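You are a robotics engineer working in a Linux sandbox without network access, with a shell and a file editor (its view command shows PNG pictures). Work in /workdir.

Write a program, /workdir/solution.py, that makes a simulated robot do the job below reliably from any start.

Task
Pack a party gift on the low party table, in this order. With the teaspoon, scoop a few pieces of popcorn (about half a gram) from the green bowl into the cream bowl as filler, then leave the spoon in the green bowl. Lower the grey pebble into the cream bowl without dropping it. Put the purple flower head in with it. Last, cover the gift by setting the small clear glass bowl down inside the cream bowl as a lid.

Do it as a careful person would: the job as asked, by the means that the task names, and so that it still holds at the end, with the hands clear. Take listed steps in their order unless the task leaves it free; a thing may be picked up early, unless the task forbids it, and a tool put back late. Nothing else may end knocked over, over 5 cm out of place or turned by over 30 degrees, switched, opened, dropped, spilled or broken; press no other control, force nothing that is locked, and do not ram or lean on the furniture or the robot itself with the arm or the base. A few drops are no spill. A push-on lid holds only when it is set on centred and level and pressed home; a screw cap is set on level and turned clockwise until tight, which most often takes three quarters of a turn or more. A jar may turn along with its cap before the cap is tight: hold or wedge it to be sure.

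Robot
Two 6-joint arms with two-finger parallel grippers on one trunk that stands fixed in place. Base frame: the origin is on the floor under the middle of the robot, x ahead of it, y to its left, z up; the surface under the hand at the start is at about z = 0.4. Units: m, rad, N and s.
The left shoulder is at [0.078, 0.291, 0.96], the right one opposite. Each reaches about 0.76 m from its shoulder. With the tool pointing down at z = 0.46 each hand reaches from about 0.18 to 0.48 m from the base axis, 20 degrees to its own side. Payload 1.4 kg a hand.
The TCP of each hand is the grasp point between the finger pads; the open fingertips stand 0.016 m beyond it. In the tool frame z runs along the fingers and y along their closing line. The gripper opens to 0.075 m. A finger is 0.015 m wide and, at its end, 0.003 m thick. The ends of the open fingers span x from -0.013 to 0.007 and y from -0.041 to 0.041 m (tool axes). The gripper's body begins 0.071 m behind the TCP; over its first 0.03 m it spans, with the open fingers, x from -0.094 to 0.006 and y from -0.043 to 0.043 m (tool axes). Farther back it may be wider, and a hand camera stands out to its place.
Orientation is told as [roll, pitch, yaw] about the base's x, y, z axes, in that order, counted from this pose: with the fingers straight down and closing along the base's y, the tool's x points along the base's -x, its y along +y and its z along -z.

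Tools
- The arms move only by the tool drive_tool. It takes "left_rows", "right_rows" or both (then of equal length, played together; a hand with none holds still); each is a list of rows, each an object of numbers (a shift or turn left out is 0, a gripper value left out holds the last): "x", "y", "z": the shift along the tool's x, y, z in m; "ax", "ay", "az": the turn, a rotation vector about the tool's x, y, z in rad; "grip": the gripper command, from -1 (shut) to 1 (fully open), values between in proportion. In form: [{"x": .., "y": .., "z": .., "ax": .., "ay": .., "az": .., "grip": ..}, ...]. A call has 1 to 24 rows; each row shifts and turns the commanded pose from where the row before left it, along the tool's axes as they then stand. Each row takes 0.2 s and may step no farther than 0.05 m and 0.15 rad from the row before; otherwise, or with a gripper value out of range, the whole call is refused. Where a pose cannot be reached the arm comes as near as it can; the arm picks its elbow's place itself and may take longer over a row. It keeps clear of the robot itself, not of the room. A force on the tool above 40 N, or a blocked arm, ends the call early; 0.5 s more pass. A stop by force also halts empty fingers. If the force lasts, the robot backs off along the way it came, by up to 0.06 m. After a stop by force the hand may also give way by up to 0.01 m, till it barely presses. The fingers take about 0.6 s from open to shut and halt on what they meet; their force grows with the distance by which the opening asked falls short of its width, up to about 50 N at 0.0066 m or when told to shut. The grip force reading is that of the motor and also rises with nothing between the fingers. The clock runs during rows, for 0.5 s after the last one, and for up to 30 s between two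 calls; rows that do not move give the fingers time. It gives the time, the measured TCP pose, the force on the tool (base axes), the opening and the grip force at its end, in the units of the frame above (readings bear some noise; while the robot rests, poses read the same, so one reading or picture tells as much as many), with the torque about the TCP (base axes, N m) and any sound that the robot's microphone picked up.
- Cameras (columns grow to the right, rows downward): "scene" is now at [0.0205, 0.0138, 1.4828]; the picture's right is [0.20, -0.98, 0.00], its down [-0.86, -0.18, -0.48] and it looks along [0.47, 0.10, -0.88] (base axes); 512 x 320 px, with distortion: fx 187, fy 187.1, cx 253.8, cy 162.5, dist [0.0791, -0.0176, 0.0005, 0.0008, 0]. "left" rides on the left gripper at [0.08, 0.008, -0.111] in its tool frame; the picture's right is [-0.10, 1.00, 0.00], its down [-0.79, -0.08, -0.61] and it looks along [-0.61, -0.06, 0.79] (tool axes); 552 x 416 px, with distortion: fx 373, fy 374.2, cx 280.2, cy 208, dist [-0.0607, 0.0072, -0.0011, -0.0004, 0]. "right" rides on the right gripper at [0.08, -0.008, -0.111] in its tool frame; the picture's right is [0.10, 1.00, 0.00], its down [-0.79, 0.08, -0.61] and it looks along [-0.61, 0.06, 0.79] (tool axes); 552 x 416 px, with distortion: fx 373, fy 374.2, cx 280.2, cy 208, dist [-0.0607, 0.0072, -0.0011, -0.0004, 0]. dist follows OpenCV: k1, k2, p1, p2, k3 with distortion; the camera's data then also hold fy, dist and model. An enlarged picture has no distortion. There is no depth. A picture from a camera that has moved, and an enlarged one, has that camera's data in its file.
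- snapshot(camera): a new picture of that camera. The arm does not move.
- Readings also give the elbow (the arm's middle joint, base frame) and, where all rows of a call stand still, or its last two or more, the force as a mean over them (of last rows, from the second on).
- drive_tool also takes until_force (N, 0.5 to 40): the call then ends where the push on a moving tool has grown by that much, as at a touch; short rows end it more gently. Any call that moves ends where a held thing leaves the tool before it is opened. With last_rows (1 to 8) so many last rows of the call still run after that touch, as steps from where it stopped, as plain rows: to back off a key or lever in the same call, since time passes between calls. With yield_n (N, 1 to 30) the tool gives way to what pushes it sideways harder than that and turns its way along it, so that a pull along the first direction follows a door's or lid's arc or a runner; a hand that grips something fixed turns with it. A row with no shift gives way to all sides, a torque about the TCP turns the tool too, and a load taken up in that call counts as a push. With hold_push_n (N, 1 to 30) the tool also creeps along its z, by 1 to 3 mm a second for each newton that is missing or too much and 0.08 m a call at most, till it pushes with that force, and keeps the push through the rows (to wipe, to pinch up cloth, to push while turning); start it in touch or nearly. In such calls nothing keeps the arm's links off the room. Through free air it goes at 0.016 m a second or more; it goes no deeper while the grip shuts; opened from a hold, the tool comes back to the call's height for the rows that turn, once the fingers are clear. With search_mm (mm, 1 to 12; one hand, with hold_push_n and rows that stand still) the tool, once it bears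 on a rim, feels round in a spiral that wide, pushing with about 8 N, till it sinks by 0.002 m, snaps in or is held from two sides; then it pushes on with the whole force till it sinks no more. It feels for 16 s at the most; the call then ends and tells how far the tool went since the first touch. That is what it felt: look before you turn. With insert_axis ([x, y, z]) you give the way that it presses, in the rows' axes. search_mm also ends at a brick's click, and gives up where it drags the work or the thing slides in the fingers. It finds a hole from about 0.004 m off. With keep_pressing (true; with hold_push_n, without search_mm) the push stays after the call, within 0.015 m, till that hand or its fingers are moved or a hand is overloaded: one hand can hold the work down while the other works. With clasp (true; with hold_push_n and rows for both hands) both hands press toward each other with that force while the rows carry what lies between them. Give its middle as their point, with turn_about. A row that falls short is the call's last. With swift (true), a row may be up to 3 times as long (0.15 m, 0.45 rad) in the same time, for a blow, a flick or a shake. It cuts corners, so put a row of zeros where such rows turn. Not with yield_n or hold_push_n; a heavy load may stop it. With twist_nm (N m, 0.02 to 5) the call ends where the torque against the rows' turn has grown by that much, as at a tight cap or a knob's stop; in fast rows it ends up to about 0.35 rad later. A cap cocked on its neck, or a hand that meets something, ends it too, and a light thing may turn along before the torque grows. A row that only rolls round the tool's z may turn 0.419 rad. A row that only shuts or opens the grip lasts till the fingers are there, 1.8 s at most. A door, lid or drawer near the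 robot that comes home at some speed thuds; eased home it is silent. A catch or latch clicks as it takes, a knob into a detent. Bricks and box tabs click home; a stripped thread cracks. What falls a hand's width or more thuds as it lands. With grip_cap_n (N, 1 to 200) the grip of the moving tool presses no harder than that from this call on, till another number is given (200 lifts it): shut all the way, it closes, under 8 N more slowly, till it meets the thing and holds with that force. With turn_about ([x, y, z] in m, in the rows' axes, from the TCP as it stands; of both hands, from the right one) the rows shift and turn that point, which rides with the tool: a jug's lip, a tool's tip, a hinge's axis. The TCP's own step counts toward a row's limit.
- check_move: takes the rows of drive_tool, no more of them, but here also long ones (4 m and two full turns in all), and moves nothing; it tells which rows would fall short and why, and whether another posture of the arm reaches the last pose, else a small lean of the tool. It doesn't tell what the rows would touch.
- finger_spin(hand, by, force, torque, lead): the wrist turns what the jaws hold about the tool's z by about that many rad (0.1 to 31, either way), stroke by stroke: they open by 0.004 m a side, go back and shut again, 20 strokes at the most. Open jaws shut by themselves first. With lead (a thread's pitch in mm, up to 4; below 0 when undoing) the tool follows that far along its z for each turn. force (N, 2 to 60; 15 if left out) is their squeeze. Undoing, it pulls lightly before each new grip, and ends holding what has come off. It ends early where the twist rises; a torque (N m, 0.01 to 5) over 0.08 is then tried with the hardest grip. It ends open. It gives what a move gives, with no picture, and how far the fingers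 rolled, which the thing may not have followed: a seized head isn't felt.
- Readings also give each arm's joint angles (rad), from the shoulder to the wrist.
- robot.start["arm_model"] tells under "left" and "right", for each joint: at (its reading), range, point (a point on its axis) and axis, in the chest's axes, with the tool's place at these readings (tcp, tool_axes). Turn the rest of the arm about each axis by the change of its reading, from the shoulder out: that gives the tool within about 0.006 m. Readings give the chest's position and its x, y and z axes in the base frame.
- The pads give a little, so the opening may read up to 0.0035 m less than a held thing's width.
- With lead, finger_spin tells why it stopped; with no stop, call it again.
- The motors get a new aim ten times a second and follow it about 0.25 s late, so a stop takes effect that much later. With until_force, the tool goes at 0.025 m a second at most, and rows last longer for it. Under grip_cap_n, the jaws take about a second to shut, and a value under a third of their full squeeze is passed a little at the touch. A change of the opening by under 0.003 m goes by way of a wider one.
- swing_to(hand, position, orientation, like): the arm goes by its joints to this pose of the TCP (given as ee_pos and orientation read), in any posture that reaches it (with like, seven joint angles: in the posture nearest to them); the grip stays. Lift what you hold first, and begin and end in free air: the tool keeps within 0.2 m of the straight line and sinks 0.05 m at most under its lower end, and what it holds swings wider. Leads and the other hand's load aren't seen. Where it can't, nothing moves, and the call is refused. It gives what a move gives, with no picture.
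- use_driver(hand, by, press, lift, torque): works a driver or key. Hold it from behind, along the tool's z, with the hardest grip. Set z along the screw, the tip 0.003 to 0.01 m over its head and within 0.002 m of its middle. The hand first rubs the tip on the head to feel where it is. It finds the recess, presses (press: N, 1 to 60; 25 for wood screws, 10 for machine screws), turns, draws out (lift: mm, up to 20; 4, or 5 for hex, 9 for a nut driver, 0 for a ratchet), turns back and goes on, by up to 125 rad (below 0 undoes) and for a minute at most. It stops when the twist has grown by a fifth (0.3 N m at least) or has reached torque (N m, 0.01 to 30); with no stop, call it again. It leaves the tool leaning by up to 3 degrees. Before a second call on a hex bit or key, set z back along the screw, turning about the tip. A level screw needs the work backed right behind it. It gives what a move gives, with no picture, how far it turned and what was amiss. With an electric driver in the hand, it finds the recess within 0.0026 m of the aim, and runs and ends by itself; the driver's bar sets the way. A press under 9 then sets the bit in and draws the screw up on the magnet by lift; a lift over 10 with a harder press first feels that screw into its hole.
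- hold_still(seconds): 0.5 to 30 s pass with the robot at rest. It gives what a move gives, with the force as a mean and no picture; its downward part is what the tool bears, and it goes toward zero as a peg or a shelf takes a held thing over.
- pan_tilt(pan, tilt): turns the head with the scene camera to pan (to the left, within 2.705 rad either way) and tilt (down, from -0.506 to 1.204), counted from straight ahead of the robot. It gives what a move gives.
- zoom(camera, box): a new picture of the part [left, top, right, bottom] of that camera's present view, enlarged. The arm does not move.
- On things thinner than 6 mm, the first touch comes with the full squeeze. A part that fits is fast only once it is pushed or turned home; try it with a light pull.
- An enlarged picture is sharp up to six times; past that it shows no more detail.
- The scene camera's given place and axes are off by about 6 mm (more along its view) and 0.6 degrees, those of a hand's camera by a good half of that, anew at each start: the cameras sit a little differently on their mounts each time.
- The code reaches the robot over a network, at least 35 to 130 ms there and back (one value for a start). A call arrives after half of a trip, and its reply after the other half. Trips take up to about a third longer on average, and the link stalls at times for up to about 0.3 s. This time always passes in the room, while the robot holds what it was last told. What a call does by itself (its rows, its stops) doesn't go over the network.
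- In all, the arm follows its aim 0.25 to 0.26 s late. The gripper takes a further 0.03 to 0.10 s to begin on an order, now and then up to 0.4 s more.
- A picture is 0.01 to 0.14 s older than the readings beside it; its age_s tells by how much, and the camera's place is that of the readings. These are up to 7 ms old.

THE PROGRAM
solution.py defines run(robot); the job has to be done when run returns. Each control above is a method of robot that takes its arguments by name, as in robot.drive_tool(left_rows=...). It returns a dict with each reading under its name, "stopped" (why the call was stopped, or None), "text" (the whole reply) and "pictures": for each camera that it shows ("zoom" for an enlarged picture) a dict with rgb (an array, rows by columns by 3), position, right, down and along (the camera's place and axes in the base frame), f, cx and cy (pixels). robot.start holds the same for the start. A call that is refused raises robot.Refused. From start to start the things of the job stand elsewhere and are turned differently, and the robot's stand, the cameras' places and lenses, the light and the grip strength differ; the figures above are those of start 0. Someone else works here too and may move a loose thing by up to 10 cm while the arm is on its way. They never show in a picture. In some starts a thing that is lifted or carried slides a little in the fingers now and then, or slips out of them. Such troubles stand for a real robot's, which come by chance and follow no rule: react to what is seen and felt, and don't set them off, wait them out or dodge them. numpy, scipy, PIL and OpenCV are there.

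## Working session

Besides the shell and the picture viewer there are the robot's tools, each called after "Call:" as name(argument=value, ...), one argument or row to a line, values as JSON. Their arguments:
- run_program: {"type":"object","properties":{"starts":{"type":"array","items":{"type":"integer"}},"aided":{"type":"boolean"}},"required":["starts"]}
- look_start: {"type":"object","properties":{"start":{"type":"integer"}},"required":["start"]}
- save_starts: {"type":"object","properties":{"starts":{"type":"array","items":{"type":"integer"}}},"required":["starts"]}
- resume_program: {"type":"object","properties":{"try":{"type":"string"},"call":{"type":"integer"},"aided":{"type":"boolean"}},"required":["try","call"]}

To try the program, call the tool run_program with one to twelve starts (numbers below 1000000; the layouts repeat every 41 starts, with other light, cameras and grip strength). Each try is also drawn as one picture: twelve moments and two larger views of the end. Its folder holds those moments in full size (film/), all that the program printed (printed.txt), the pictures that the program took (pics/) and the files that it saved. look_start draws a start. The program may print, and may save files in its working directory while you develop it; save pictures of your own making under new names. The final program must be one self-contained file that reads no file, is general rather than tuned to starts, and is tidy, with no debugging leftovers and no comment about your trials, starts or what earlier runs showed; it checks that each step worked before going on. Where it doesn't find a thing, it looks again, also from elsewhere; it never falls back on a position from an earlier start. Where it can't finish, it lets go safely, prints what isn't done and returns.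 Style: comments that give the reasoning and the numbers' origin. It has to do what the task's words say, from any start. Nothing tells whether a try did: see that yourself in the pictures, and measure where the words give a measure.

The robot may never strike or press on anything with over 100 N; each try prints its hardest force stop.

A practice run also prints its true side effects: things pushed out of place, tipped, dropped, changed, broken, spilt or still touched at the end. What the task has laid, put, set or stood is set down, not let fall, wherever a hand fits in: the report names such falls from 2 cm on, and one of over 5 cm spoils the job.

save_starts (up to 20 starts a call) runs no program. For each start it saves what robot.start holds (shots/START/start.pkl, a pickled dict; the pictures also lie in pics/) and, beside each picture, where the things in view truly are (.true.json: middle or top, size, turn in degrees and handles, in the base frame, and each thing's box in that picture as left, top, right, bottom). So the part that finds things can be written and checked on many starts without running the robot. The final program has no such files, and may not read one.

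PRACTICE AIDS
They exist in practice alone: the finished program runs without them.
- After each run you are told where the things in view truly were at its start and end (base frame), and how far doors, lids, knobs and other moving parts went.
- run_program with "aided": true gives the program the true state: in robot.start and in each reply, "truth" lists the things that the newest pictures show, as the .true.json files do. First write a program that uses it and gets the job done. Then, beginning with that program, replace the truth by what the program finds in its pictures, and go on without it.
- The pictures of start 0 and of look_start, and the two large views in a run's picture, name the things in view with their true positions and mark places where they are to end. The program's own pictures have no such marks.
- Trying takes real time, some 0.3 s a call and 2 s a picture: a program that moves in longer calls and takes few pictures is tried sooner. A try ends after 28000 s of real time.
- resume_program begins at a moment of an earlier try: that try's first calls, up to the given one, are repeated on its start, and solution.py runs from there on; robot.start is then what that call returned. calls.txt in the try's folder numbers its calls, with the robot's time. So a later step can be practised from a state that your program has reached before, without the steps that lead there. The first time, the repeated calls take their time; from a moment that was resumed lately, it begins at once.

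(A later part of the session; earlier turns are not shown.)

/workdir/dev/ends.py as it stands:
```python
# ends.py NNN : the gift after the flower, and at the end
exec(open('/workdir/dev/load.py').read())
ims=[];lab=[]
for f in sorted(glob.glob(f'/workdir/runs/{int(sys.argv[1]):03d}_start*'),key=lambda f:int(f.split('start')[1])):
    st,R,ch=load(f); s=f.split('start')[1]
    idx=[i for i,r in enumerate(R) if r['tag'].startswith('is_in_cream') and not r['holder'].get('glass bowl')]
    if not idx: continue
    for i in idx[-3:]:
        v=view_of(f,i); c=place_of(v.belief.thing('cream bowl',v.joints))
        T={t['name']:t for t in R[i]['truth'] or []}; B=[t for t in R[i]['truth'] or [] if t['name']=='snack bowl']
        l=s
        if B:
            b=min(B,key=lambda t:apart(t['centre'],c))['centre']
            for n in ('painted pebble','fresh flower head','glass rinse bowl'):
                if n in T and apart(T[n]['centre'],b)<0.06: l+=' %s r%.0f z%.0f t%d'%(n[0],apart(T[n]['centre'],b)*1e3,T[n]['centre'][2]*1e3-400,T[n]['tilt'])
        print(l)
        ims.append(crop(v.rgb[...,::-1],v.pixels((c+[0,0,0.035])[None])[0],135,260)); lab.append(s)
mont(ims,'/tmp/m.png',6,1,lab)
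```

Call:
run_program(
  starts=[164038,164320,164611,164891,165163,165462,165760,166042],
)

```text
start 164038: the program ran to its end; ended at 376 s after 248 calls; force stops 0; side effects: none; picture: runs/038_start164038/film.png
truly, at the start (base frame, m): teaspoon middle [0.465, -0.293, 0.407], turned -110.0 degrees; snack bowl middle [0.442, -0.128, 0.431], turned -177.0 degrees; snack bowl middle [0.494, 0.041, 0.431], turned -2.0 degrees; painted pebble middle [0.541, 0.19, 0.416], turned 180.0 degrees; fresh flower head middle [0.522, 0.323, 0.406], turned 9.0 degrees; glass rinse bowl middle [0.54, 0.19, 0.42], turned 180.0 degrees; fine paint brush middle [0.399, 0.226, 0.403], turned -1.0 degrees; fine paint brush middle [0.406, 0.228, 0.403], turned -1.0 degrees; fine paint brush middle [0.413, 0.22, 0.403], turned -1.0 degrees; fine paint brush middle [0.421, 0.222, 0.403], turned -1.0 degrees; fine paint brush middle [0.428, 0.224, 0.403], turned 0.0 degrees; fine paint brush middle [0.435, 0.226, 0.403], turned 0.0 degrees; fine paint brush middle [0.442, 0.228, 0.403], turned 0.0 degrees
truly, at the end (base frame, m): teaspoon middle [0.448, -0.154, 0.442], turned 114.0 degrees; snack bowl middle [0.442, -0.128, 0.431], turned -177.0 degrees; snack bowl middle [0.494, 0.041, 0.431], turned -2.0 degrees; fresh flower head middle [0.481, 0.017, 0.428], turned -53.0 degrees; glass rinse bowl middle [0.501, 0.041, 0.456], turned 161.0 degrees; fine paint brush middle [0.406, 0.228, 0.403], turned -1.0 degrees; fine paint brush middle [0.399, 0.226, 0.403], turned -1.0 degrees; fine paint brush middle [0.413, 0.22, 0.403], turned -1.0 degrees; fine paint brush middle [0.421, 0.222, 0.403], turned -1.0 degrees; fine paint brush middle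 [0.428, 0.224, 0.403], turned 0.0 degrees; fine paint brush middle [0.435, 0.226, 0.403], turned 0.0 degrees; fine paint brush middle [0.442, 0.228, 0.403], turned 0.0 degrees
truly, parts that move: candle switch slides from 0 (shut) to 9 (open) mm: 9 at the start, 9 to 9 on the way, 9 at the end; flip lid turns from 0 (shut) to 150 (open) degrees: -0 at the start, -0 to -0 on the way, -0 at the end
lower_pebble: the left arm has no way to get there
The gift is packed.

start 164320: the program ran to its end; ended at 401 s after 274 calls; force stops 0; side effects: none; picture: runs/038_start164320/film.png
truly, at the start (base frame, m): teaspoon middle [0.53, -0.353, 0.407], turned 21.0 degrees; snack bowl middle [0.503, -0.154, 0.431], turned -108.0 degrees; snack bowl middle [0.5, 0.03, 0.431], turned 180.0 degrees; painted pebble middle [0.542, 0.189, 0.416], turned 180.0 degrees; fresh flower head middle [0.515, 0.295, 0.406], turned -96.0 degrees; glass rinse bowl middle [0.54, 0.19, 0.42], turned 180.0 degrees; fine paint brush middle [0.413, 0.219, 0.403], turned -1.0 degrees; fine paint brush middle [0.399, 0.225, 0.403], turned -1.0 degrees; fine paint brush middle [0.421, 0.221, 0.403], turned -1.0 degrees; fine paint brush middle [0.406, 0.227, 0.403], turned -1.0 degrees; fine paint brush middle [0.428, 0.223, 0.403], turned 0.0 degrees; fine paint brush middle [0.435, 0.225, 0.403], turned 0.0 degrees; fine paint brush middle [0.442, 0.227, 0.403], turned 0.0 degrees
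truly, at the end (base frame, m): teaspoon middle [0.514, -0.179, 0.442], turned 118.0 degrees; snack bowl middle [0.503, -0.154, 0.431], turned -108.0 degrees; snack bowl middle [0.496, 0.033, 0.431], turned 176.0 degrees; glass rinse bowl middle [0.503, 0.027, 0.457], turned 161.0 degrees; fine paint brush middle [0.406, 0.227, 0.403], turned -1.0 degrees; fine paint brush middle [0.399, 0.225, 0.403], turned -1.0 degrees; fine paint brush middle [0.421, 0.221, 0.403], turned -1.0 degrees; fine paint brush middle [0.413, 0.219, 0.403], turned -1.0 degrees; fine paint brush middle [0.428, 0.223, 0.403], turned 0.0 degrees; fine paint brush middle [0.435, 0.225, 0.403], turned 0.0 degrees; fine paint brush middle [0.442, 0.227, 0.403], turned 0.0 degrees
truly, parts that move: candle switch slides from 0 (shut) to 9 (open) mm: 9 at the start, 9 to 9 on the way, 9 at the end; flip lid turns from 0 (shut) to 150 (open) degrees: -0 at the start, -0 to -0 on the way, -0 at the end; flip lid turns from 0 (shut) to 150 (open) degrees: -0 at the start, -0 to -0 on the way, -0 at the end; flip lid turns from 0 (shut) to 150 (open) degrees: -0 at the start, -0 to -0 on the way, -0 at the end; flip lid turns from 0 (shut) to 150 (open) degrees: -0 at the start, -0 to -0 on the way, -0 at the end; flip lid turns from 0 (shut) to 150 (open) degrees: -0 at the start, -0 to -0 on the way, -0 at the end
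The gift is packed.

start 164611: the program ran to its end; ended at 530 s after 351 calls; force stops 0; side effects: none; picture: runs/038_start164611/film.png
truly, at the start (base frame, m): teaspoon middle [0.584, -0.363, 0.407], turned -118.0 degrees; snack bowl middle [0.44, -0.18, 0.431], turned 180.0 degrees; snack bowl middle [0.45, -0.02, 0.431], turned 180.0 degrees; painted pebble middle [0.491, 0.139, 0.416], turned 180.0 degrees; fresh flower head middle [0.503, 0.261, 0.406], turned 78.0 degrees; glass rinse bowl middle [0.49, 0.14, 0.42], turned 180.0 degrees; fine paint brush middle [0.363, 0.169, 0.403], turned -1.0 degrees; fine paint brush middle [0.371, 0.171, 0.403], turned -1.0 degrees; fine paint brush middle [0.378, 0.173, 0.403], turned 0.0 degrees; fine paint brush middle [0.385, 0.175, 0.403], turned 0.0 degrees; fine paint brush middle [0.392, 0.177, 0.403], turned 0.0 degrees; fine paint brush middle [0.356, 0.177, 0.403], turned -1.0 degrees; fine paint brush middle [0.349, 0.175, 0.403], turned -1.0 degrees; glass goblet middle [0.688, -0.001, 0.49], turned 100.0 degrees
truly, at the end (base frame, m): teaspoon middle [0.435, -0.215, 0.444], turned 88.0 degrees; snack bowl middle [0.44, -0.18, 0.431], turned 180.0 degrees; snack bowl middle [0.45, -0.015, 0.431], turned 179.0 degrees; glass rinse bowl middle [0.448, -0.022, 0.455], turned 157.0 degrees; fine paint brush middle [0.356, 0.177, 0.403], turned -1.0 degrees; fine paint brush middle [0.349, 0.175, 0.403], turned -1.0 degrees; fine paint brush middle [0.392, 0.177, 0.403], turned 0.0 degrees; fine paint brush middle [0.385, 0.175, 0.403], turned 0.0 degrees; fine paint brush middle [0.378, 0.173, 0.403], turned 0.0 degrees; fine paint brush middle [0.371, 0.171, 0.403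], turned -1.0 degrees; fine paint brush middle [0.363, 0.169, 0.403], turned -1.0 degrees
truly, parts that move: candle switch slides from 0 (shut) to 9 (open) mm: 9 at the start, 9 to 9 on the way, 9 at the end; flip lid turns from 0 (shut) to 150 (open) degrees: -0 at the start, -0 to -0 on the way, -0 at the end; flip lid turns from 0 (shut) to 150 (open) degrees: -0 at the start, -0 to -0 on the way, -0 at the end; flip lid turns from 0 (shut) to 150 (open) degrees: -0 at the start, -0 to -0 on the way, -0 at the end; flip lid turns from 0 (shut) to 150 (open) degrees: -0 at the start, -0 to -0 on the way, -0 at the end; flip lid turns from 0 (shut) to 150 (open) degrees: -0 at the start, -0 to -0 on the way, -0 at the end; flip lid turns from 0 (shut) to 150 (open) degrees: -0 at the start, -0 to -0 on the way, -0 at the end
lower_pebble: the pebble did not come to rest
set_lid: the glass bowl is not inside the cream bowl
set_lid: the glass bowl is out of reach
set_lid: the glass bowl is out of reach
Not done: cover the gift with the glass bowl

start 164891: the program ran to its end; ended at 569 s after 389 calls; force stops 0; side effects: none; picture: runs/038_start164891/film.png
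truly, at the start (base frame, m): teaspoon middle [0.561, -0.242, 0.407], turned -77.0 degrees; snack bowl middle [0.436, -0.097, 0.431], turned -10.0 degrees; snack bowl middle [0.5, 0.08, 0.431], turned -180.0 degrees; painted pebble middle [0.541, 0.24, 0.416], turned 180.0 degrees; fresh flower head middle [0.542, 0.345, 0.406], turned 64.0 degrees; glass rinse bowl middle [0.54, 0.24, 0.42], turned 180.0 degrees; fine paint brush middle [0.399, 0.276, 0.403], turned -1.0 degrees; fine paint brush middle [0.413, 0.27, 0.403], turned -1.0 degrees; fine paint brush middle [0.406, 0.278, 0.403], turned -1.0 degrees; fine paint brush middle [0.421, 0.272, 0.403], turned -1.0 degrees; fine paint brush middle [0.428, 0.274, 0.403], turned 0.0 degrees; fine paint brush middle [0.435, 0.276, 0.403], turned 0.0 degrees; fine paint brush middle [0.442, 0.278, 0.403], turned 0.0 degrees
truly, at the end (base frame, m): teaspoon middle [0.45, -0.128, 0.444], turned 120.0 degrees; snack bowl middle [0.436, -0.097, 0.431], turned -10.0 degrees; snack bowl middle [0.5, 0.08, 0.431], turned -180.0 degrees; glass rinse bowl middle [0.501, 0.073, 0.455], turned 148.0 degrees; fine paint brush middle [0.399, 0.276, 0.403], turned -1.0 degrees; fine paint brush middle [0.406, 0.278, 0.403], turned -1.0 degrees; fine paint brush middle [0.413, 0.27, 0.403], turned -1.0 degrees; fine paint brush middle [0.421, 0.272, 0.403], turned -1.0 degrees; fine paint brush middle [0.428, 0.274, 0.403], turned 0.0 degrees; fine paint brush middle [0.435, 0.276, 0.403], turned 0.0 degrees; fine paint brush middle [0.442, 0.278, 0.403], turned 0.0 degrees
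truly, parts that move: candle switch slides from 0 (shut) to 9 (open) mm: 9 at the start, 9 to 9 on the way, 9 at the end; flip lid turns from 0 (shut) to 150 (open) degrees: -0 at the start, -0 to -0 on the way, -0 at the end; flip lid turns from 0 (shut) to 150 (open) degrees: -0 at the start, -0 to -0 on the way, -0 at the end; flip lid turns from 0 (shut) to 150 (open) degrees: -0 at the start, -0 to -0 on the way, -0 at the end; flip lid turns from 0 (shut) to 150 (open) degrees: -0 at the start, -0 to -0 on the way, -0 at the end; flip lid turns from 0 (shut) to 150 (open) degrees: -0 at the start, -0 to -0 on the way, -0 at the end
scoop_popcorn: the fingers missed the spoon
scoop_popcorn: the cream bowl is not where it was
The gift is packed.

start 165163: the program ran to its end; ended at 522 s after 346 calls; force stops 0; side effects: none; picture: runs/038_start165163/film.png
truly, at the start (base frame, m): teaspoon middle [0.613, -0.235, 0.407], turned 174.0 degrees; snack bowl middle [0.453, -0.099, 0.431], turned -112.0 degrees; snack bowl middle [0.5, 0.08, 0.431], turned 180.0 degrees; painted pebble middle [0.542, 0.239, 0.416], turned 180.0 degrees; fresh flower head middle [0.544, 0.368, 0.406], turned -147.0 degrees; glass rinse bowl middle [0.54, 0.24, 0.42], turned 180.0 degrees; fine paint brush middle [0.421, 0.271, 0.403], turned -1.0 degrees; fine paint brush middle [0.406, 0.277, 0.403], turned -1.0 degrees; fine paint brush middle [0.413, 0.269, 0.403], turned -1.0 degrees; fine paint brush middle [0.428, 0.273, 0.403], turned 0.0 degrees; fine paint brush middle [0.399, 0.275, 0.403], turned -1.0 degrees; fine paint brush middle [0.435, 0.275, 0.403], turned 0.0 degrees; fine paint brush middle [0.442, 0.277, 0.403], turned 0.0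 degrees; glass goblet middle [0.738, 0.099, 0.49], turned 100.0 degrees
truly, at the end (base frame, m): teaspoon middle [0.468, -0.13, 0.444], turned 119.0 degrees; snack bowl middle [0.453, -0.099, 0.431], turned -112.0 degrees; snack bowl middle [0.5, 0.08, 0.431], turned 180.0 degrees; fresh flower head middle [0.483, 0.06, 0.427], turned -152.0 degrees; glass rinse bowl middle [0.507, 0.075, 0.456], turned 155.0 degrees; fine paint brush middle [0.399, 0.275, 0.403], turned -1.0 degrees; fine paint brush middle [0.406, 0.277, 0.403], turned -1.0 degrees; fine paint brush middle [0.413, 0.269, 0.403], turned -1.0 degrees; fine paint brush middle [0.421, 0.271, 0.403], turned -1.0 degrees; fine paint brush middle [0.428, 0.273, 0.403], turned 0.0 degrees; fine paint brush middle [0.435, 0.275, 0.403], turned 0.0 degrees; fine paint brush middle [0.442, 0.277, 0.403], turned 0.0 degrees
truly, parts that move: candle switch slides from 0 (shut) to 9 (open) mm: 9 at the start, 9 to 9 on the way, 9 at the end; flip lid turns from 0 (shut) to 150 (open) degrees: -0 at the start, -0 to -0 on the way, -0 at the end; flip lid turns from 0 (shut) to 150 (open) degrees: -0 at the start, -0 to -0 on the way, -0 at the end; flip lid turns from 0 (shut) to 150 (open) degrees: -0 at the start, -0 to -0 on the way, -0 at the end; flip lid turns from 0 (shut) to 150 (open) degrees: -0 at the start, -0 to -0 on the way, -0 at the end; flip lid turns from 0 (shut) to 150 (open) degrees: -0 at the start, -0 to -0 on the way, -0 at the end; flip lid turns from 0 (shut) to 150 (open) degrees: -0 at the start, -0 to -0 on the way, -0 at the end
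scoop_popcorn: the spoon is not where it was
The gift is packed.

start 165462: the program ran to its end; ended at 1038 s after 689 calls; force stops 0; side effects: none; picture: runs/038_start165462/film.png
truly, at the start (base frame, m): teaspoon middle [0.583, -0.321, 0.407], turned -108.0 degrees; snack bowl middle [0.406, -0.146, 0.431], turned -161.0 degrees; snack bowl middle [0.368, 0.039, 0.431], turned 4.0 degrees; painted pebble middle [0.491, 0.19, 0.416], turned 180.0 degrees; fresh flower head middle [0.614, 0.248, 0.406], turned 164.0 degrees; glass rinse bowl middle [0.49, 0.19, 0.42], turned 180.0 degrees; fine paint brush middle [0.392, 0.228, 0.403], turned 0.0 degrees; fine paint brush middle [0.385, 0.226, 0.403], turned 0.0 degrees; fine paint brush middle [0.378, 0.224, 0.403], turned 0.0 degrees; fine paint brush middle [0.371, 0.222, 0.403], turned -1.0 degrees; fine paint brush middle [0.363, 0.22, 0.403], turned -1.0 degrees; fine paint brush middle [0.356, 0.228, 0.403], turned -1.0 degrees; fine paint brush middle [0.349, 0.226, 0.403], turned -1.0 degrees; glass goblet middle [0.688, 0.049, 0.49], turned 100.0 degrees; large clay pot middle [0.767, 0.193, 0.476], turned 33.0 degrees
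truly, at the end (base frame, m): teaspoon middle [0.393, -0.177, 0.443], turned 77.0 degrees; snack bowl middle [0.406, -0.146, 0.431], turned -161.0 degrees; snack bowl middle [0.369, 0.04, 0.431], turned 2.0 degrees; glass rinse bowl middle [0.375, 0.035, 0.449], turned 140.0 degrees; fine paint brush middle [0.356, 0.228, 0.403], turned -1.0 degrees; fine paint brush middle [0.349, 0.226, 0.403], turned -1.0 degrees; fine paint brush middle [0.392, 0.228, 0.403], turned 0.0 degrees; fine paint brush middle [0.385, 0.226, 0.403], turned 0.0 degrees; fine paint brush middle [0.378, 0.224, 0.403], turned 0.0 degrees; fine paint brush middle [0.371, 0.222, 0.403], turned -1.0 degrees; fine paint brush middle [0.363, 0.22, 0.403], turned -1.0 degrees
truly, parts that move: candle switch slides from 0 (shut) to 9 (open) mm: 9 at the start, 9 to 9 on the way, 9 at the end; flip lid turns from 0 (shut) to 150 (open) degrees: -0 at the start, -0 to -0 on the way, -0 at the end; flip lid turns from 0 (shut) to 150 (open) degrees: -0 at the start, -0 to -0 on the way, -0 at the end; flip lid turns from 0 (shut) to 150 (open) degrees: -0 at the start, -0 to -0 on the way, -0 at the end; flip lid turns from 0 (shut) to 150 (open) degrees: -0 at the start, -0 to -0 on the way, -0 at the end; flip lid turns from 0 (shut) to 150 (open) degrees: -0 at the start, -0 to -0 on the way, -0 at the end; flip lid turns from 0 (shut) to 150 (open) degrees: -0 at the start, -0 to -0 on the way, -0 at the end; flip lid turns from 0 (shut) to 150 (open) degrees: -0 at the start, -0 to -0 on the way, -0 at the end
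scoop_popcorn: the spoon does not bring enough popcorn
scoop_popcorn: the green bowl is not where it was
The gift is packed.

start 165760: the program ran to its end; ended at 386 s after 273 calls; force stops 0; side effects: none; picture: runs/038_start165760/film.png
truly, at the start (base frame, m): teaspoon middle [0.465, -0.293, 0.407], turned -110.0 degrees; snack bowl middle [0.442, -0.128, 0.431], turned -177.0 degrees; snack bowl middle [0.494, 0.041, 0.431], turned -2.0 degrees; painted pebble middle [0.542, 0.189, 0.416], turned 180.0 degrees; fresh flower head middle [0.522, 0.323, 0.406], turned 9.0 degrees; glass rinse bowl middle [0.54, 0.19, 0.42], turned 180.0 degrees; fine paint brush middle [0.406, 0.227, 0.403], turned -1.0 degrees; fine paint brush middle [0.399, 0.225, 0.403], turned -1.0 degrees; fine paint brush middle [0.428, 0.223, 0.403], turned 0.0 degrees; fine paint brush middle [0.421, 0.221, 0.403], turned -1.0 degrees; fine paint brush middle [0.435, 0.225, 0.403], turned 0.0 degrees; fine paint brush middle [0.413, 0.219, 0.403], turned -1.0 degrees; fine paint brush middle [0.442, 0.227, 0.403], turned 0.0 degrees; flameless candle middle [0.773, -0.116, 0.473], turned -30.0 degrees; glass goblet middle [0.738, 0.049, 0.49], turned 100.0 degrees; candle switch middle [0.759, -0.142, 0.424], slid to 0.009 (shut 0.0, open 0.009)
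truly, at the end (base frame, m): teaspoon middle [0.435, -0.158, 0.443], turned 86.0 degrees; snack bowl middle [0.442, -0.128, 0.431], turned -177.0 degrees; snack bowl middle [0.495, 0.042, 0.431], turned -5.0 degrees; fresh flower head middle [0.482, 0.009, 0.422], turned -5.0 degrees; glass rinse bowl middle [0.5, 0.043, 0.447], turned 165.0 degrees; fine paint brush middle [0.406, 0.227, 0.403], turned -1.0 degrees; fine paint brush middle [0.399, 0.225, 0.403], turned -1.0 degrees; fine paint brush middle [0.421, 0.221, 0.403], turned -1.0 degrees; fine paint brush middle [0.413, 0.219, 0.403], turned -1.0 degrees; fine paint brush middle [0.428, 0.223, 0.403], turned 0.0 degrees; fine paint brush middle [0.435, 0.225, 0.403], turned 0.0 degrees; fine paint brush middle [0.442, 0.227, 0.403], turned 0.0 degrees
truly, parts that move: candle switch slides from 0 (shut) to 9 (open) mm: 9 at the start, 9 to 9 on the way, 9 at the end
The gift is packed.

start 166042: the program ran to its end; ended at 420 s after 286 calls; force stops 0; side effects: none; picture: runs/038_start166042/film.png
truly, at the start (base frame, m): teaspoon middle [0.53, -0.353, 0.407], turned 21.0 degrees; snack bowl middle [0.503, -0.154, 0.431], turned -108.0 degrees; snack bowl middle [0.5, 0.03, 0.431], turned 180.0 degrees; painted pebble middle [0.542, 0.189, 0.416], turned 180.0 degrees; fresh flower head middle [0.515, 0.295, 0.406], turned -96.0 degrees; glass rinse bowl middle [0.54, 0.19, 0.42], turned 180.0 degrees; fine paint brush middle [0.399, 0.225, 0.403], turned -1.0 degrees; fine paint brush middle [0.413, 0.219, 0.403], turned -1.0 degrees; fine paint brush middle [0.406, 0.227, 0.403], turned -1.0 degrees; fine paint brush middle [0.421, 0.221, 0.403], turned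 -1.0 degrees; fine paint brush middle [0.428, 0.223, 0.403], turned 0.0 degrees; fine paint brush middle [0.435, 0.225, 0.403], turned 0.0 degrees; fine paint brush middle [0.442, 0.227, 0.403], turned 0.0 degrees; glass goblet middle [0.738, 0.049, 0.49], turned 100.0 degrees
truly, at the end (base frame, m): teaspoon middle [0.517, -0.181, 0.443], turned 121.0 degrees; snack bowl middle [0.503, -0.154, 0.431], turned -108.0 degrees; snack bowl middle [0.502, 0.03, 0.431], turned 179.0 degrees; fresh flower head middle [0.479, 0.036, 0.423], turned -82.0 degrees; glass rinse bowl middle [0.512, 0.03, 0.455], turned 164.0 degrees; fine paint brush middle [0.406, 0.227, 0.403], turned -1.0 degrees; fine paint brush middle [0.399, 0.225, 0.403], turned -1.0 degrees; fine paint brush middle [0.413, 0.219, 0.403], turned -1.0 degrees; fine paint brush middle [0.421, 0.221, 0.403], turned -1.0 degrees; fine paint brush middle [0.428, 0.223, 0.403], turned 0.0 degrees; fine paint brush middle [0.435, 0.225, 0.403], turned 0.0 degrees; fine paint brush middle [0.442, 0.227, 0.403], turned 0.0 degrees
truly, parts that move: candle switch slides from 0 (shut) to 9 (open) mm: 9 at the start, 9 to 9 on the way, 9 at the end; flip lid turns from 0 (shut) to 150 (open) degrees: -0 at the start, -0 to -0 on the way, -0 at the end; flip lid turns from 0 (shut) to 150 (open) degrees: -0 at the start, -0 to -0 on the way, -0 at the end; flip lid turns from 0 (shut) to 150 (open) degrees: -0 at the start, -0 to -0 on the way, -0 at the end; flip lid turns from 0 (shut) to 150 (open) degrees: -0 at the start, -0 to -0 on the way, -0 at the end; flip lid turns from 0 (shut) to 150 (open) degrees: -0 at the start, -0 to -0 on the way, -0 at the end
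scoop_popcorn: the fingers missed the spoon
The gift is packed.
```

```bash
cd /workdir; python3 dev/sum.py 38; python3 dev/ends.py 38; grep -n -A400 '>> lower_pebble' runs/038_start164611/log.txt | grep -v '^[0-9]*- *[0-9.]* l T' | cut -c1-190 | head -150
```

```text
start164038 [57.1 ODD drive_tool None {'right hand out of reach, approached as far as the arm can': 'row 1 (row 1: joint 6 at its end (1 is at the shoulder); short by 0] w6.1 c0 s2 c2 s1 c3 c3 w39.1 moved@242.6 [242.6 over_cream the left arm has no way to get there] w39.1 c3 T2.3 c1 w47.9 w2.7 T37.6
start164320 w5.6 set_down T-2.7 flatten_spoon w5.9 c0 s2 c2 s1 c3 c3 w39.2 T0.8 c5 w47.6 w3.6 T37.8
start164611 shifting_plan draw_in shifting_plan flatten_spoon w4.4 T-4.5 flatten_spoon w6.0 c0 s2 c2 s1 c3 c3 w39.1 F-6.1 [346.1 seat the pebble did not come to rest] w39.1 c3 T-4.5 c4 w47.6 w2.7 T33.5 search [512.8 set_lid the glass bowl is not inside the cream bowl] [517.3 take_glass the glass bowl is out of reach] [521.8 take_glass the glass bowl is out of reach] give_up
start164891 shifting_plan draw_in shifting_plan flatten_spoon w2.0 [88.8 pinch_spoon the fingers missed the spoon] shifting_plan flatten_spoon w4.6 T-0.5 flatten_spoon w5.7 c0 s1 moved@228.6 moved@231.3 moved@234.0 [234.0 pour the cream bowl is not where it was] w5.7 c0 s4 s2 c2 s1 c3 c3 w39.3 T-2.6 c4 make_way w5.9 set_down T-1.2 w45.8 w5.5 T35.7
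start165163 shifting_plan w27.4 T-2.2 shifting_plan flatten_spoon moved@85.0 [85.0 flatten_spoon the spoon is not where it was] shifting_plan flatten_spoon w5.3 T-2.5 flatten_spoon w6.1 c0 s2 c2 s2 s0 c2 s1 c3 c3 w38.8 T2.2 c2 w44.8 w5.7 T37.0
start165462 shifting_plan draw_in shifting_plan flatten_spoon w4.9 T1.4 shifting_plan flatten_spoon w4.9 T-0.3 flatten_spoon w5.7 set_down T-0.7 flatten_spoon w5.7 c0 s1 moved@284.2 c1 s0 c1 s0 c1 s0 c1 s0 c1 s0 c1 s0 c1 s0 c1 s1 moved@519.3 c2 s0 c2 s0 c2 s0 set_down T-2.4 [633.1 scoop_popcorn the spoon does not bring enough popcorn] flatten_spoon w5.7 c2 moved@694.5 [694.5 go_through_green the green bowl is not where it was] w5.7 c2 s0 c2 s1 moved@762.6 c3 c3 w39.1 moved@835.4 T-2.6 c3 make_way w2.7 rake_flower T9.1 set_down T0.7 w46.7 moved@964.6 w2.7 moved@1011.5 T31.7
start165760 shifting_plan w4.9 T-2.9 flatten_spoon w6.0 c0 s1 c1 s2 c3 c3 w39.4 T1.1 c3 w47.5 w2.9 T26.5
start166042 w0.0 [64.8 pinch_spoon the fingers missed the spoon] flatten_spoon w5.8 c0 s1 c1 s2 c3 c3 w39.4 T-2.1 c3 w47.6 w2.7 T35.5
164038
164038
164038
164320
164320
164320
164611
164611
164611
164891
164891
165163
165163
165462
165462
165760
165760
166042
166042
166042
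256: 289.1 >> lower_pebble
257- 290.4 r   n1 at [ 332.  -460.3  700.4] err [ 2.  -0.2  0.5] dq [ 2 -1 -1 -4  1  3] F [ 0.2  0.5 -2.5] w 21.9
258- 291.2 l   n1 at [329.  459.2 699.1] err [-0.9 -0.8 -0.9] dq [ 0  5 -4  6 -1 -1] F [ 2.1  1.8 -3.1] w 75.0
259- 291.2 >> popcorn_in_cream
260- 291.2 PIC 35 scene lower_pebble/popcorn_in_cream
261- 291.2   learn cream bowl ok shown 1.00 share 1.00 d [ 0.1 -0.1 -0.3] [-0.1  0.  -0. ] -> [435.8 -32.8 400.1] -0
262- 291.2 COUNT popcorn_in_cream 3
263- 291.2 >> take_pebble
264- 291.2 >> inspect pebble
265- 294.5 l   n12 at [462.2 136.5 535.9] err [2.  2.5 1.4] dq [-5 -7 10 -8  4 -4] F [-7.5  3.1  6.1] w 75.0
266- 295.7 PIC 36 left take_pebble/inspect
267- 295.7   learn cream bowl ok shown 0.35 share 1.00 d [ 1.8  1.2 -1.1] [ 0.3 -0.   0.4] -> [436.4 -33.  400.1] -0
268- 295.7   learn glass bowl ok shown 0.81 share 0.93 d [-1.1  2.4  3.5] [ 0.4  0.1 -0. ] -> [479.4 124.9 400.6] -0
269- 295.7   learn pebble ok shown 1.00 share 1.00 d [-0.2 -0.  -0.2] [-0.3 -0.1 -0.2] -> [479.9 124.9 404.4] -2
270- 297.1 l grip 58 cap 200 -> 58.0 0.0
271- 299.7 l   n10 at [470.  125.9 475.1] err [-2.6 -0.7 -1.3] dq [ 3  2  4 -2  0  2] F [-3.3  1.   5.1] w 58.0
272- 299.7 >> has_stayed pebble
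273- 300.9 PIC 37 left take_pebble/has_stayed
274- 300.9   learn glass bowl ok shown 0.69 share 0.75 d [-3.2  2.1 -0.6] [-0.2  0.7  0.1] -> [479.1 125.3 400.7] 0
275- 300.9   learn pebble ok shown 1.00 share 1.00 d [ 0.4 -0.1 -0.5] [-0.3 -0.7  0. ] -> [480.1 125.3 403.9] -2
276- 302.6 l   n4 at [460.2 127.2 446.8] err [0.6 0.7 0. ] dq [-1 -2 -8 19  2 -5] F [-1.3  1.3  3.2] w 58.0
277- 304.2 l   n5 at [471.8 125.5 431.5] err [-0.1 -0.4  0.5] dq [  0   0   7 -15  -1   2] F [-2.1  0.3  3.4] w 58.0
288- 312.6 TOUCH True tip -2.2 
289- 314.6 l grip 0 cap 20 -> 39.1 16.4
290- 316.1 l   n4 at [475.8 126.1 422.4] err [-1.7  1.4 -2.5] dq [-2  6 -7 10 -2  0] F [ 2.3 -0.6 -8.1] w 39.1
291- 318.5 l   n5 at [471.8 127.7 471.9] err [-3.7  1.1 -0.4] dq [ 0 -4 14 -5 -3 -1] F [-2.3  1.9  0.4] w 39.1
292- 318.5 >> over_cream
293- 321.8 l   n13 at [439.9 -33.6 512. ] err [ 4.1 -0.8  1.1] dq [ -3   4 -10  -4   5  -4] F [-3.6  3.7  4.1] w 39.1
294- 321.8 >> has_stayed cream bowl
295- 322.9 PIC 38 left over_cream/has_stayed
296- 322.9   learn cream bowl ok shown 0.46 share 1.00 d [ 0.3  0.7 -0. ] [-0.  -0.1  0.1] -> [436.  -33.  399.9] -0
297- 325.2 l   n3 at [436.  -33.2 511.9] err [ 0.  -0.2  0.7] dq [ 0 -2 -2  7 -3 -3] F [-2.1  2.6  2.4] w 39.1
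298- 325.2 >> seat
299- 327.6 l   n9 at [429.6 -20.9 445.1] err [ 0.   0.5 -1.7] dq [-2  6 -6 -1 -4  0] F [-5.   3.   4.4] w 39.1
300- 329.9 l   n2 at [427.  -20.  445.3] err [-2.7  1.6 -1.5] dq [3 1 4 4 6 0] F [ 3.1 -2.9 -7. ] w 39.1
301- 331.6 l   n3 at [431.2 -20.3 446.6] err [ 1.6  1.5 -0.2] dq [-6  1 -3  3 -4  0] F [-4.   2.8  3. ] w 39.1
302- 332.9 l   n2 at [430.1 -24.2 448. ] err [ 0.6 -2.5  1.3] dq [  4  -1   2 -11   4  -2] F [ 4.7 -3.9 -8.2] w 39.1
303- 334.6 l   n5 at [431.5 -23.8 433.4] err [ 1.9 -2.1  1.7] dq [-1 -1 -7  4 -3  2] F [ 0.  -0.9 -1.4] w 39.1
314- 346.1 TOUCH False tip -1.4 load -6.1
315- 346.1 TROUBLE seat the pebble did not come to rest
316- 346.1 TROUBLE lower_pebble the pebble did not come to rest
317- 346.1 >> recover
318- 349.1 l grip 0 cap 20 -> 39.1 16.6
319- 350.8 l   n4 at [430.4 -21.4 463.1] err [-3.6  3.  -2.1] dq [ 0 -1 12  0 -1  3] F [ 0.8  0.9 -3.4] w 39.1
320: 350.8 >> lower_pebble
321- 351.6 r   n1 at [ 328.7 -460.1  701. ] err [-1.3 -0.2  0.9] dq [-2 -5  5  1  1  1] F [ 3.7 -1.9 -1.2] w 21.9
322- 356.6 l   n19 at [332.  457.6 697.6] err [ 2.4 -2.3 -2.3] dq [  2   5   2 -13 -15   2] F [-1.5 -1.4 -0.9] w 39.1
323- 356.6 >> popcorn_in_cream
324- 356.6 PIC 39 scene lower_pebble/popcorn_in_cream
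325- 356.6   learn cream bowl ok shown 1.00 share 1.00 d [-0.1 -0.  -0.1] [-0.1  0.  -0. ] -> [436.  -33.  399.9] -0
326- 356.6 COUNT popcorn_in_cream 3
327- 358.6 l   n5 at [332.3 457.8 747.5] err [ 0.3  0.2 -0.2] dq [ 0 -3  5 -8  0  0] F [ 2.7  1.  -3.8] w 39.1
328- 358.6 >> over_cream
329- 367.5 l   n33 at [432.5 -31.8 509.7] err [-3.5  1.  -1.5] dq [ 2 -1  6  6 -1  4] F [-3.5  3.4  5.5] w 39.1
330- 367.5 >> has_stayed cream bowl
331- 368.6 PIC 40 left over_cream/has_stayed
332- 368.6   learn green bowl ok shown 0.56 share 1.00 d [ 0.7 -1.   1. ] [-0.2 -0.1  0. ] -> [ 422.  -193.1  400.4] -0
333- 368.6   learn cream bowl ok shown 0.52 share 0.95 d [-0.3  0.9 -0.3] [-0.1  0.2  0. ] -> [436.4 -33.  399.8] 0
334- 370.2 l   n3 at [436.4 -32.7 512.7] err [-0.   0.3  1.5] dq [-1 -6  1 12  0  0] F [-3.   2.   3.5] w 39.1
335- 370.2 >> seat
336- 372.6 l   n9 at [432.2 -18.3 444.2] err [-2.2  1.7 -2.6] dq [ -1   5   6 -11  -6  -4] F [-4.8  3.6  6.9] w 39.1
337- 373.8 l   n3 at [436.4 -22.5 447.8] err [ 2.2 -2.3  1.2] dq [  2   2 -15  11   4   0] F [-2.1  0.4 -0.6] w 39.1
338- 375.6 l   n3 at [433.1 -18.6 445.1] err [-1.1  1.5 -1.6] dq [-2  3  4 -7 -3  3] F [-0.8 -0.4 -0.8] w 39.1
339- 376.8 l   n2 at [433.1 -20.  445.9] err [-1.1  0.1 -0.8] dq [ 3  2  1 -3  4 -2] F [-2.7  2.4  2. ] w 39.1
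340- 378.4 l   n4 at [436.5 -20.5 433.8] err [ 2.2 -0.3  2.1] dq [-4 -6 -2  9 -5  1] F [-0.7  0.1  1.5] w 39.1
351- 389.1 TOUCH True tip 0.2 load -4.5
352- 389.1 >> let_go
353- 390.1 l grip 49 cap 200 -> 49.1 0.1
354- 392.8 l   n10 at [428.4 -19.4 463.4] err [ 1.  -3.2  1.7] dq [ 6 -1 -2 -7  5 -1] F [ 2.7 -2.  -6. ] w 49.1
355- 392.8 >> is_in_cream pebble
356- 392.8 >> inspect pebble
357- 395.4 l   n9 at [419.4  -4.4 532. ] err [-0.2  0.9 -0.2] dq [ -1  -5  13 -10   1   0] F [-7.2  5.8  6. ] w 49.1
358- 397.7 l grip 75 cap 200 -> 75.0 0.2
359- 398.8 PIC 41 left is_in_cream/inspect
360- 398.8   learn green bowl ok shown 0.45 share 1.00 d [-0.7 -1.6 -0. ] [-0.1 -0.1 -0.2] -> [ 422.  -193.   400.5] -0
361- 398.8   learn cream bowl REJ shown 0.72 share 1.00 d [ 0. -0.  0.] [ 0. -0. -0.] -> [436.3 -32.9 399.8] 0
362- 398.8   learn cream bowl ok shown 0.72 share 1.00 d [ 0.7 -0.3 -0.8] [-0.1  0.4  0.2] -> [437.9 -27.7 399.8] 0
363- 398.8   learn pebble ok shown 1.00 share 1.00 d [-0.6  7.9  1.8] [-0.6 -1.9 -2.7] -> [445.9 -17.9 406.3] -32
364- 398.8 >> put_flower
365- 398.8 >> has_flower
366- 403.2 l   n17 at [333.3 459.  700.8] err [ 2.5 -0.5  1.1] dq [ 4 -3 -2  0 -2  0] F [ 3.5  2.2 -2.1] w 75.0
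367- 403.2 PIC 42 scene put_flower/has_flower
368- 403.2   learn cream bowl ok shown 1.00 share 1.00 d [-0.5 -0.3 -0.4] [-0.1  0.1  0. ] -> [437.5 -28.  399.7] -0
369- 403.2 >> popcorn_in_cream
370- 403.2 PIC 43 scene put_flower/popcorn_in_cream
371- 403.2   learn cream bowl ok shown 1.00 share 1.00 d [ 0.  -0.1 -0.1] [-0.1  0.  -0. ] -> [437.5 -28.  399.7] -0
372- 403.2 COUNT popcorn_in_cream 4
373- 403.2 >> take_flower
374- 403.2 >> inspect flower
375- 406.4 l   n10 at [482.5 248.2 516.3] err [-2.   2.1 -0.3] dq [ -5 -10  26 -16  -2   2] F [-1.4  0.5  1.6] w 75.0
376- 407.5 PIC 44 left take_flower/inspect
377- 407.5   learn glass bowl ok shown 0.49 share 0.97 d [1.1 6.5 2. ] [-0.2 -0.1  0.2] -> [477.6 127.  400.9] 0
378- 407.5   learn flower ok shown 1.00 share 1.00 d [ 0.7 -1.6 -0.1] [-0.  -0.2 -0.3] -> [492.3 245.7 400.2] -0
379- 408.9 l grip 68 cap 200 -> 68.0 0.0
380- 411.5 l   n10 at [490.5 248.6 465.8] err [-0.9  0.2 -2.3] dq [-1  8 -8  4  0  4] F [-5.  -0.1  5.6] w 68.0
381- 411.5 >> has_stayed flower
382- 412.6 PIC 45 left take_flower/has_stayed
383- 412.6   learn flower ok shown 1.00 share 1.00 d [-3.   2.4 -1.3] [0.1 0.3 0.2] -> [491.7 245.8 400.2] -0
384- 414.1 l   n3 at [479.5 246.3 441.7] err [-1.7 -1.2  0.3] dq [ 3 -3  5  3  0  0] F [-5.2 -0.7  7.9] w 68.0
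385- 415.1 l   n2 at [484.4 248.7 441.8] err [2.9 1.7 0.5] dq [-3  2 -9  2  3 -2] F [-0.8 -0.7  2.9] w 68.0
386- 416.4 l   n3 at [481.4 245.7 441.2] err [ 0.1 -1.5 -0.1] dq [ 3  1 -2  1 -1  2] F [ 1.3 -0.4 -3.3] w 68.0
387- 418.0 l   n5 at [488.1 246.8 422.4] err [-1.5  0.2 -0.7] dq [-1  1  2 -1 -3  0] F [-4.7  0.1  8.3] w 68.0
396- 424.9 TOUCH True tip -6.6 
397- 425.8 l   n1 at [486.4 248.  411.5] err [-1.7  0.9 -1.1] dq [-2  2  0  3 -1  0] F [ 4.2  0.1 -7.1] w 68.0
398- 427.8 l grip 0 cap 4 -> 47.6 4.0
399- 429.2 l   n3 at [485.8 248.6 422.2] err [0.4 0.3 1. ] dq [ 2 -4  4 -2  7  0] F [ 4.1  0.  -6.8] w 47.6
400- 429.2 >> over_cream
401- 429.2 >> flower_place
402- 429.2 PLAN flower r 34 tilt 12 z 34 [ 24.  -24.   34.2]
403- 434.2 l   n21 at [432.4 -26.2 511.3] err [-3.  -1.3  1.3] dq [ 4 -8 13 -3 -5 -2] F [-2.2  2.5  4.2] w 47.6
404- 434.2 >> has_stayed cream bowl
405- 435.3 PIC 46 left over_cream/has_stayed
406- 435.3   learn green bowl ok shown 0.69 share 0.71 d [-3.9 -3.9  1.8] [-0.3  0.2 -0.5] -> [ 420.8 -191.   400.5] -0
407- 435.3   learn cream bowl ok shown 0.51 share 1.00 d [-0.4 -0.4 -0.8] [-0.2  0.1  0.1] -> [434.9 -25.5 399.4] -0
408- 435.3 >> flower_place
409- 435.3 PLAN flower r 34 tilt 12 z 34 [ 24.  -24.   34.2]
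410- 437.1 l   n3 at [436.5 -24.4 510.2] err [1.5 1.2 0. ] dq [-4  1 -3  4 -3 -8] F [-5.4  3.9  6.3] w 47.6
411- 439.3 l   n8 at [452.3 -42.5 464.8] err [0.7 0.7 0.8] dq [-1 -4  9 -8  5  4] F [-6.6  5.4  8.8] w 47.6
412- 440.7 l   n4 at [452.7 -44.2 448.3] err [ 0.7 -1.6 -0.6] dq [  2   8 -11  -3   1   5] F [-3.7  4.8  5.9] w 47.6
413- 440.7 >> let_go
414- 442.6 l grip 58 cap 200 -> 57.6 0.0
415- 445.2 l   n10 at [439.8 -32.7 492.2] err [-2.6  0.3 -1. ] dq [ 1  0  1 10 -5 -4] F [ 4.  -2.3 -5.7] w 57.6
416- 445.2 >> has_flower
417- 449.7 l   n19 at [329.5 458.1 699.6] err [-0.7 -1.4 -0.4] dq [ -1  -9  20 -22  -6   0] F [ 3.5  1.8 -4.5] w 57.6
418- 449.7 PIC 47 scene put_flower/has_flower
419- 449.7   learn cream bowl ok shown 1.00 share 1.00 d [-0. -0. -0.] [-0.  0.  0.] -> [434.9 -25.5 399.4] -0
420- 449.7 >> set_lid
421- 449.7 >> take_glass
422- 449.7 >> inspect glass bowl
423- 453.2 l   n13 at [464.3 131.9 552.5] err [-1.6 -0.7  2. ] dq [  1 -13  20  -6  -4   3] F [-1.5  0.4  1.1] w 57.6
424- 454.3 PIC 48 left take_glass/inspect
425- 454.3   learn cream bowl ok shown 0.49 share 1.00 d [ 1.7 -0.8 -1. ] [ 0.3 -0.2  0.2] -> [435.4 -25.9 399.4] -0
426- 454.3   learn glass bowl ok shown 0.81 share 0.89 d [1.3 1.  2.5] [ 0.4 -0.2 -0.4] -> [477.8 127.5 401. ] 0
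427- 455.7 l grip 28 cap 200 -> 27.5 0.1
428- 459.3 l   n15 at [421.3 150.5 489.8] err [-1.8  0.6 -1.7] dq [ 0  4  0  0 -2  4] F [-0.7  1.3  4.2] w 27.5
429- 459.3 >> has_stayed glass bowl
430- 460.6 PIC 49 left take_glass/has_stayed
431- 460.6   learn glass bowl ok shown 0.63 share 0.94 d [-4.7 -3.1 -0.4] [-0.5  0.3 -0.5] -> [477.7 127.4 401.1] 0
432- 462.3 l   n4 at [416.6 152.6 457.7] err [ 2.6 -0.8 -0.9] dq [  0   5 -14   8   3   0] F [-0.8  1.2  3.5] w 27.5
433- 463.4 l   n2 at [411.6 154.7 457.5] err [-2.8  0.9 -1.2] dq [ 1  2  4  1 -2  0] F [ 0.9  1.6 -3.7] w 27.5
434- 464.6 l   n3 at [418.  150.9 461.4] err [ 3.6 -2.6  2.8] dq [ 1 -7 -2  1 -2 -3] F [-1.2  0.6  1.1] w 27.5
435- 466.0 l   n4 at [413.4 153.1 458. ] err [-1.  -0.7 -0.7] dq [ 3  2 -2  3  0  2] F [ 1.9 -0.5  0.9] w 27.5
436- 467.7 l   n5 at [420.4 151.4 439.2] err [-1.1  0.9 -1.1] dq [-1  4  2 -8  0  2] F [-0.8 -0.3  2.8] w 27.5
437- 468.7 l grip 0 cap 200 -> 2.7 54.6
438- 469.9 l   n3 at [412.3 156.6 444. ] err [-7.2  4.6 -4.7] dq [-2  7 -2 26 -1  0] F [ 0.9 -0.6 -4.9] w 2.7
439- 469.9 >> over_cream
440- 474.2 l   n17 at [433.4 -25.2 530.6] err [-1.2  1.4  1. ] dq [ 0 -7 13 -2  0 -6] F [ 1.   0.2 -1.2] w 2.7
441- 474.2 >> has_stayed cream bowl
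442- 475.3 PIC 50 left over_cream/has_stayed
443- 475.3   learn green bowl REJ shown 0.56 share 0.60 d [0. 0. 0.] [ 0. -0.  0.] -> [ 421.  -191.6  400.5] -0
```

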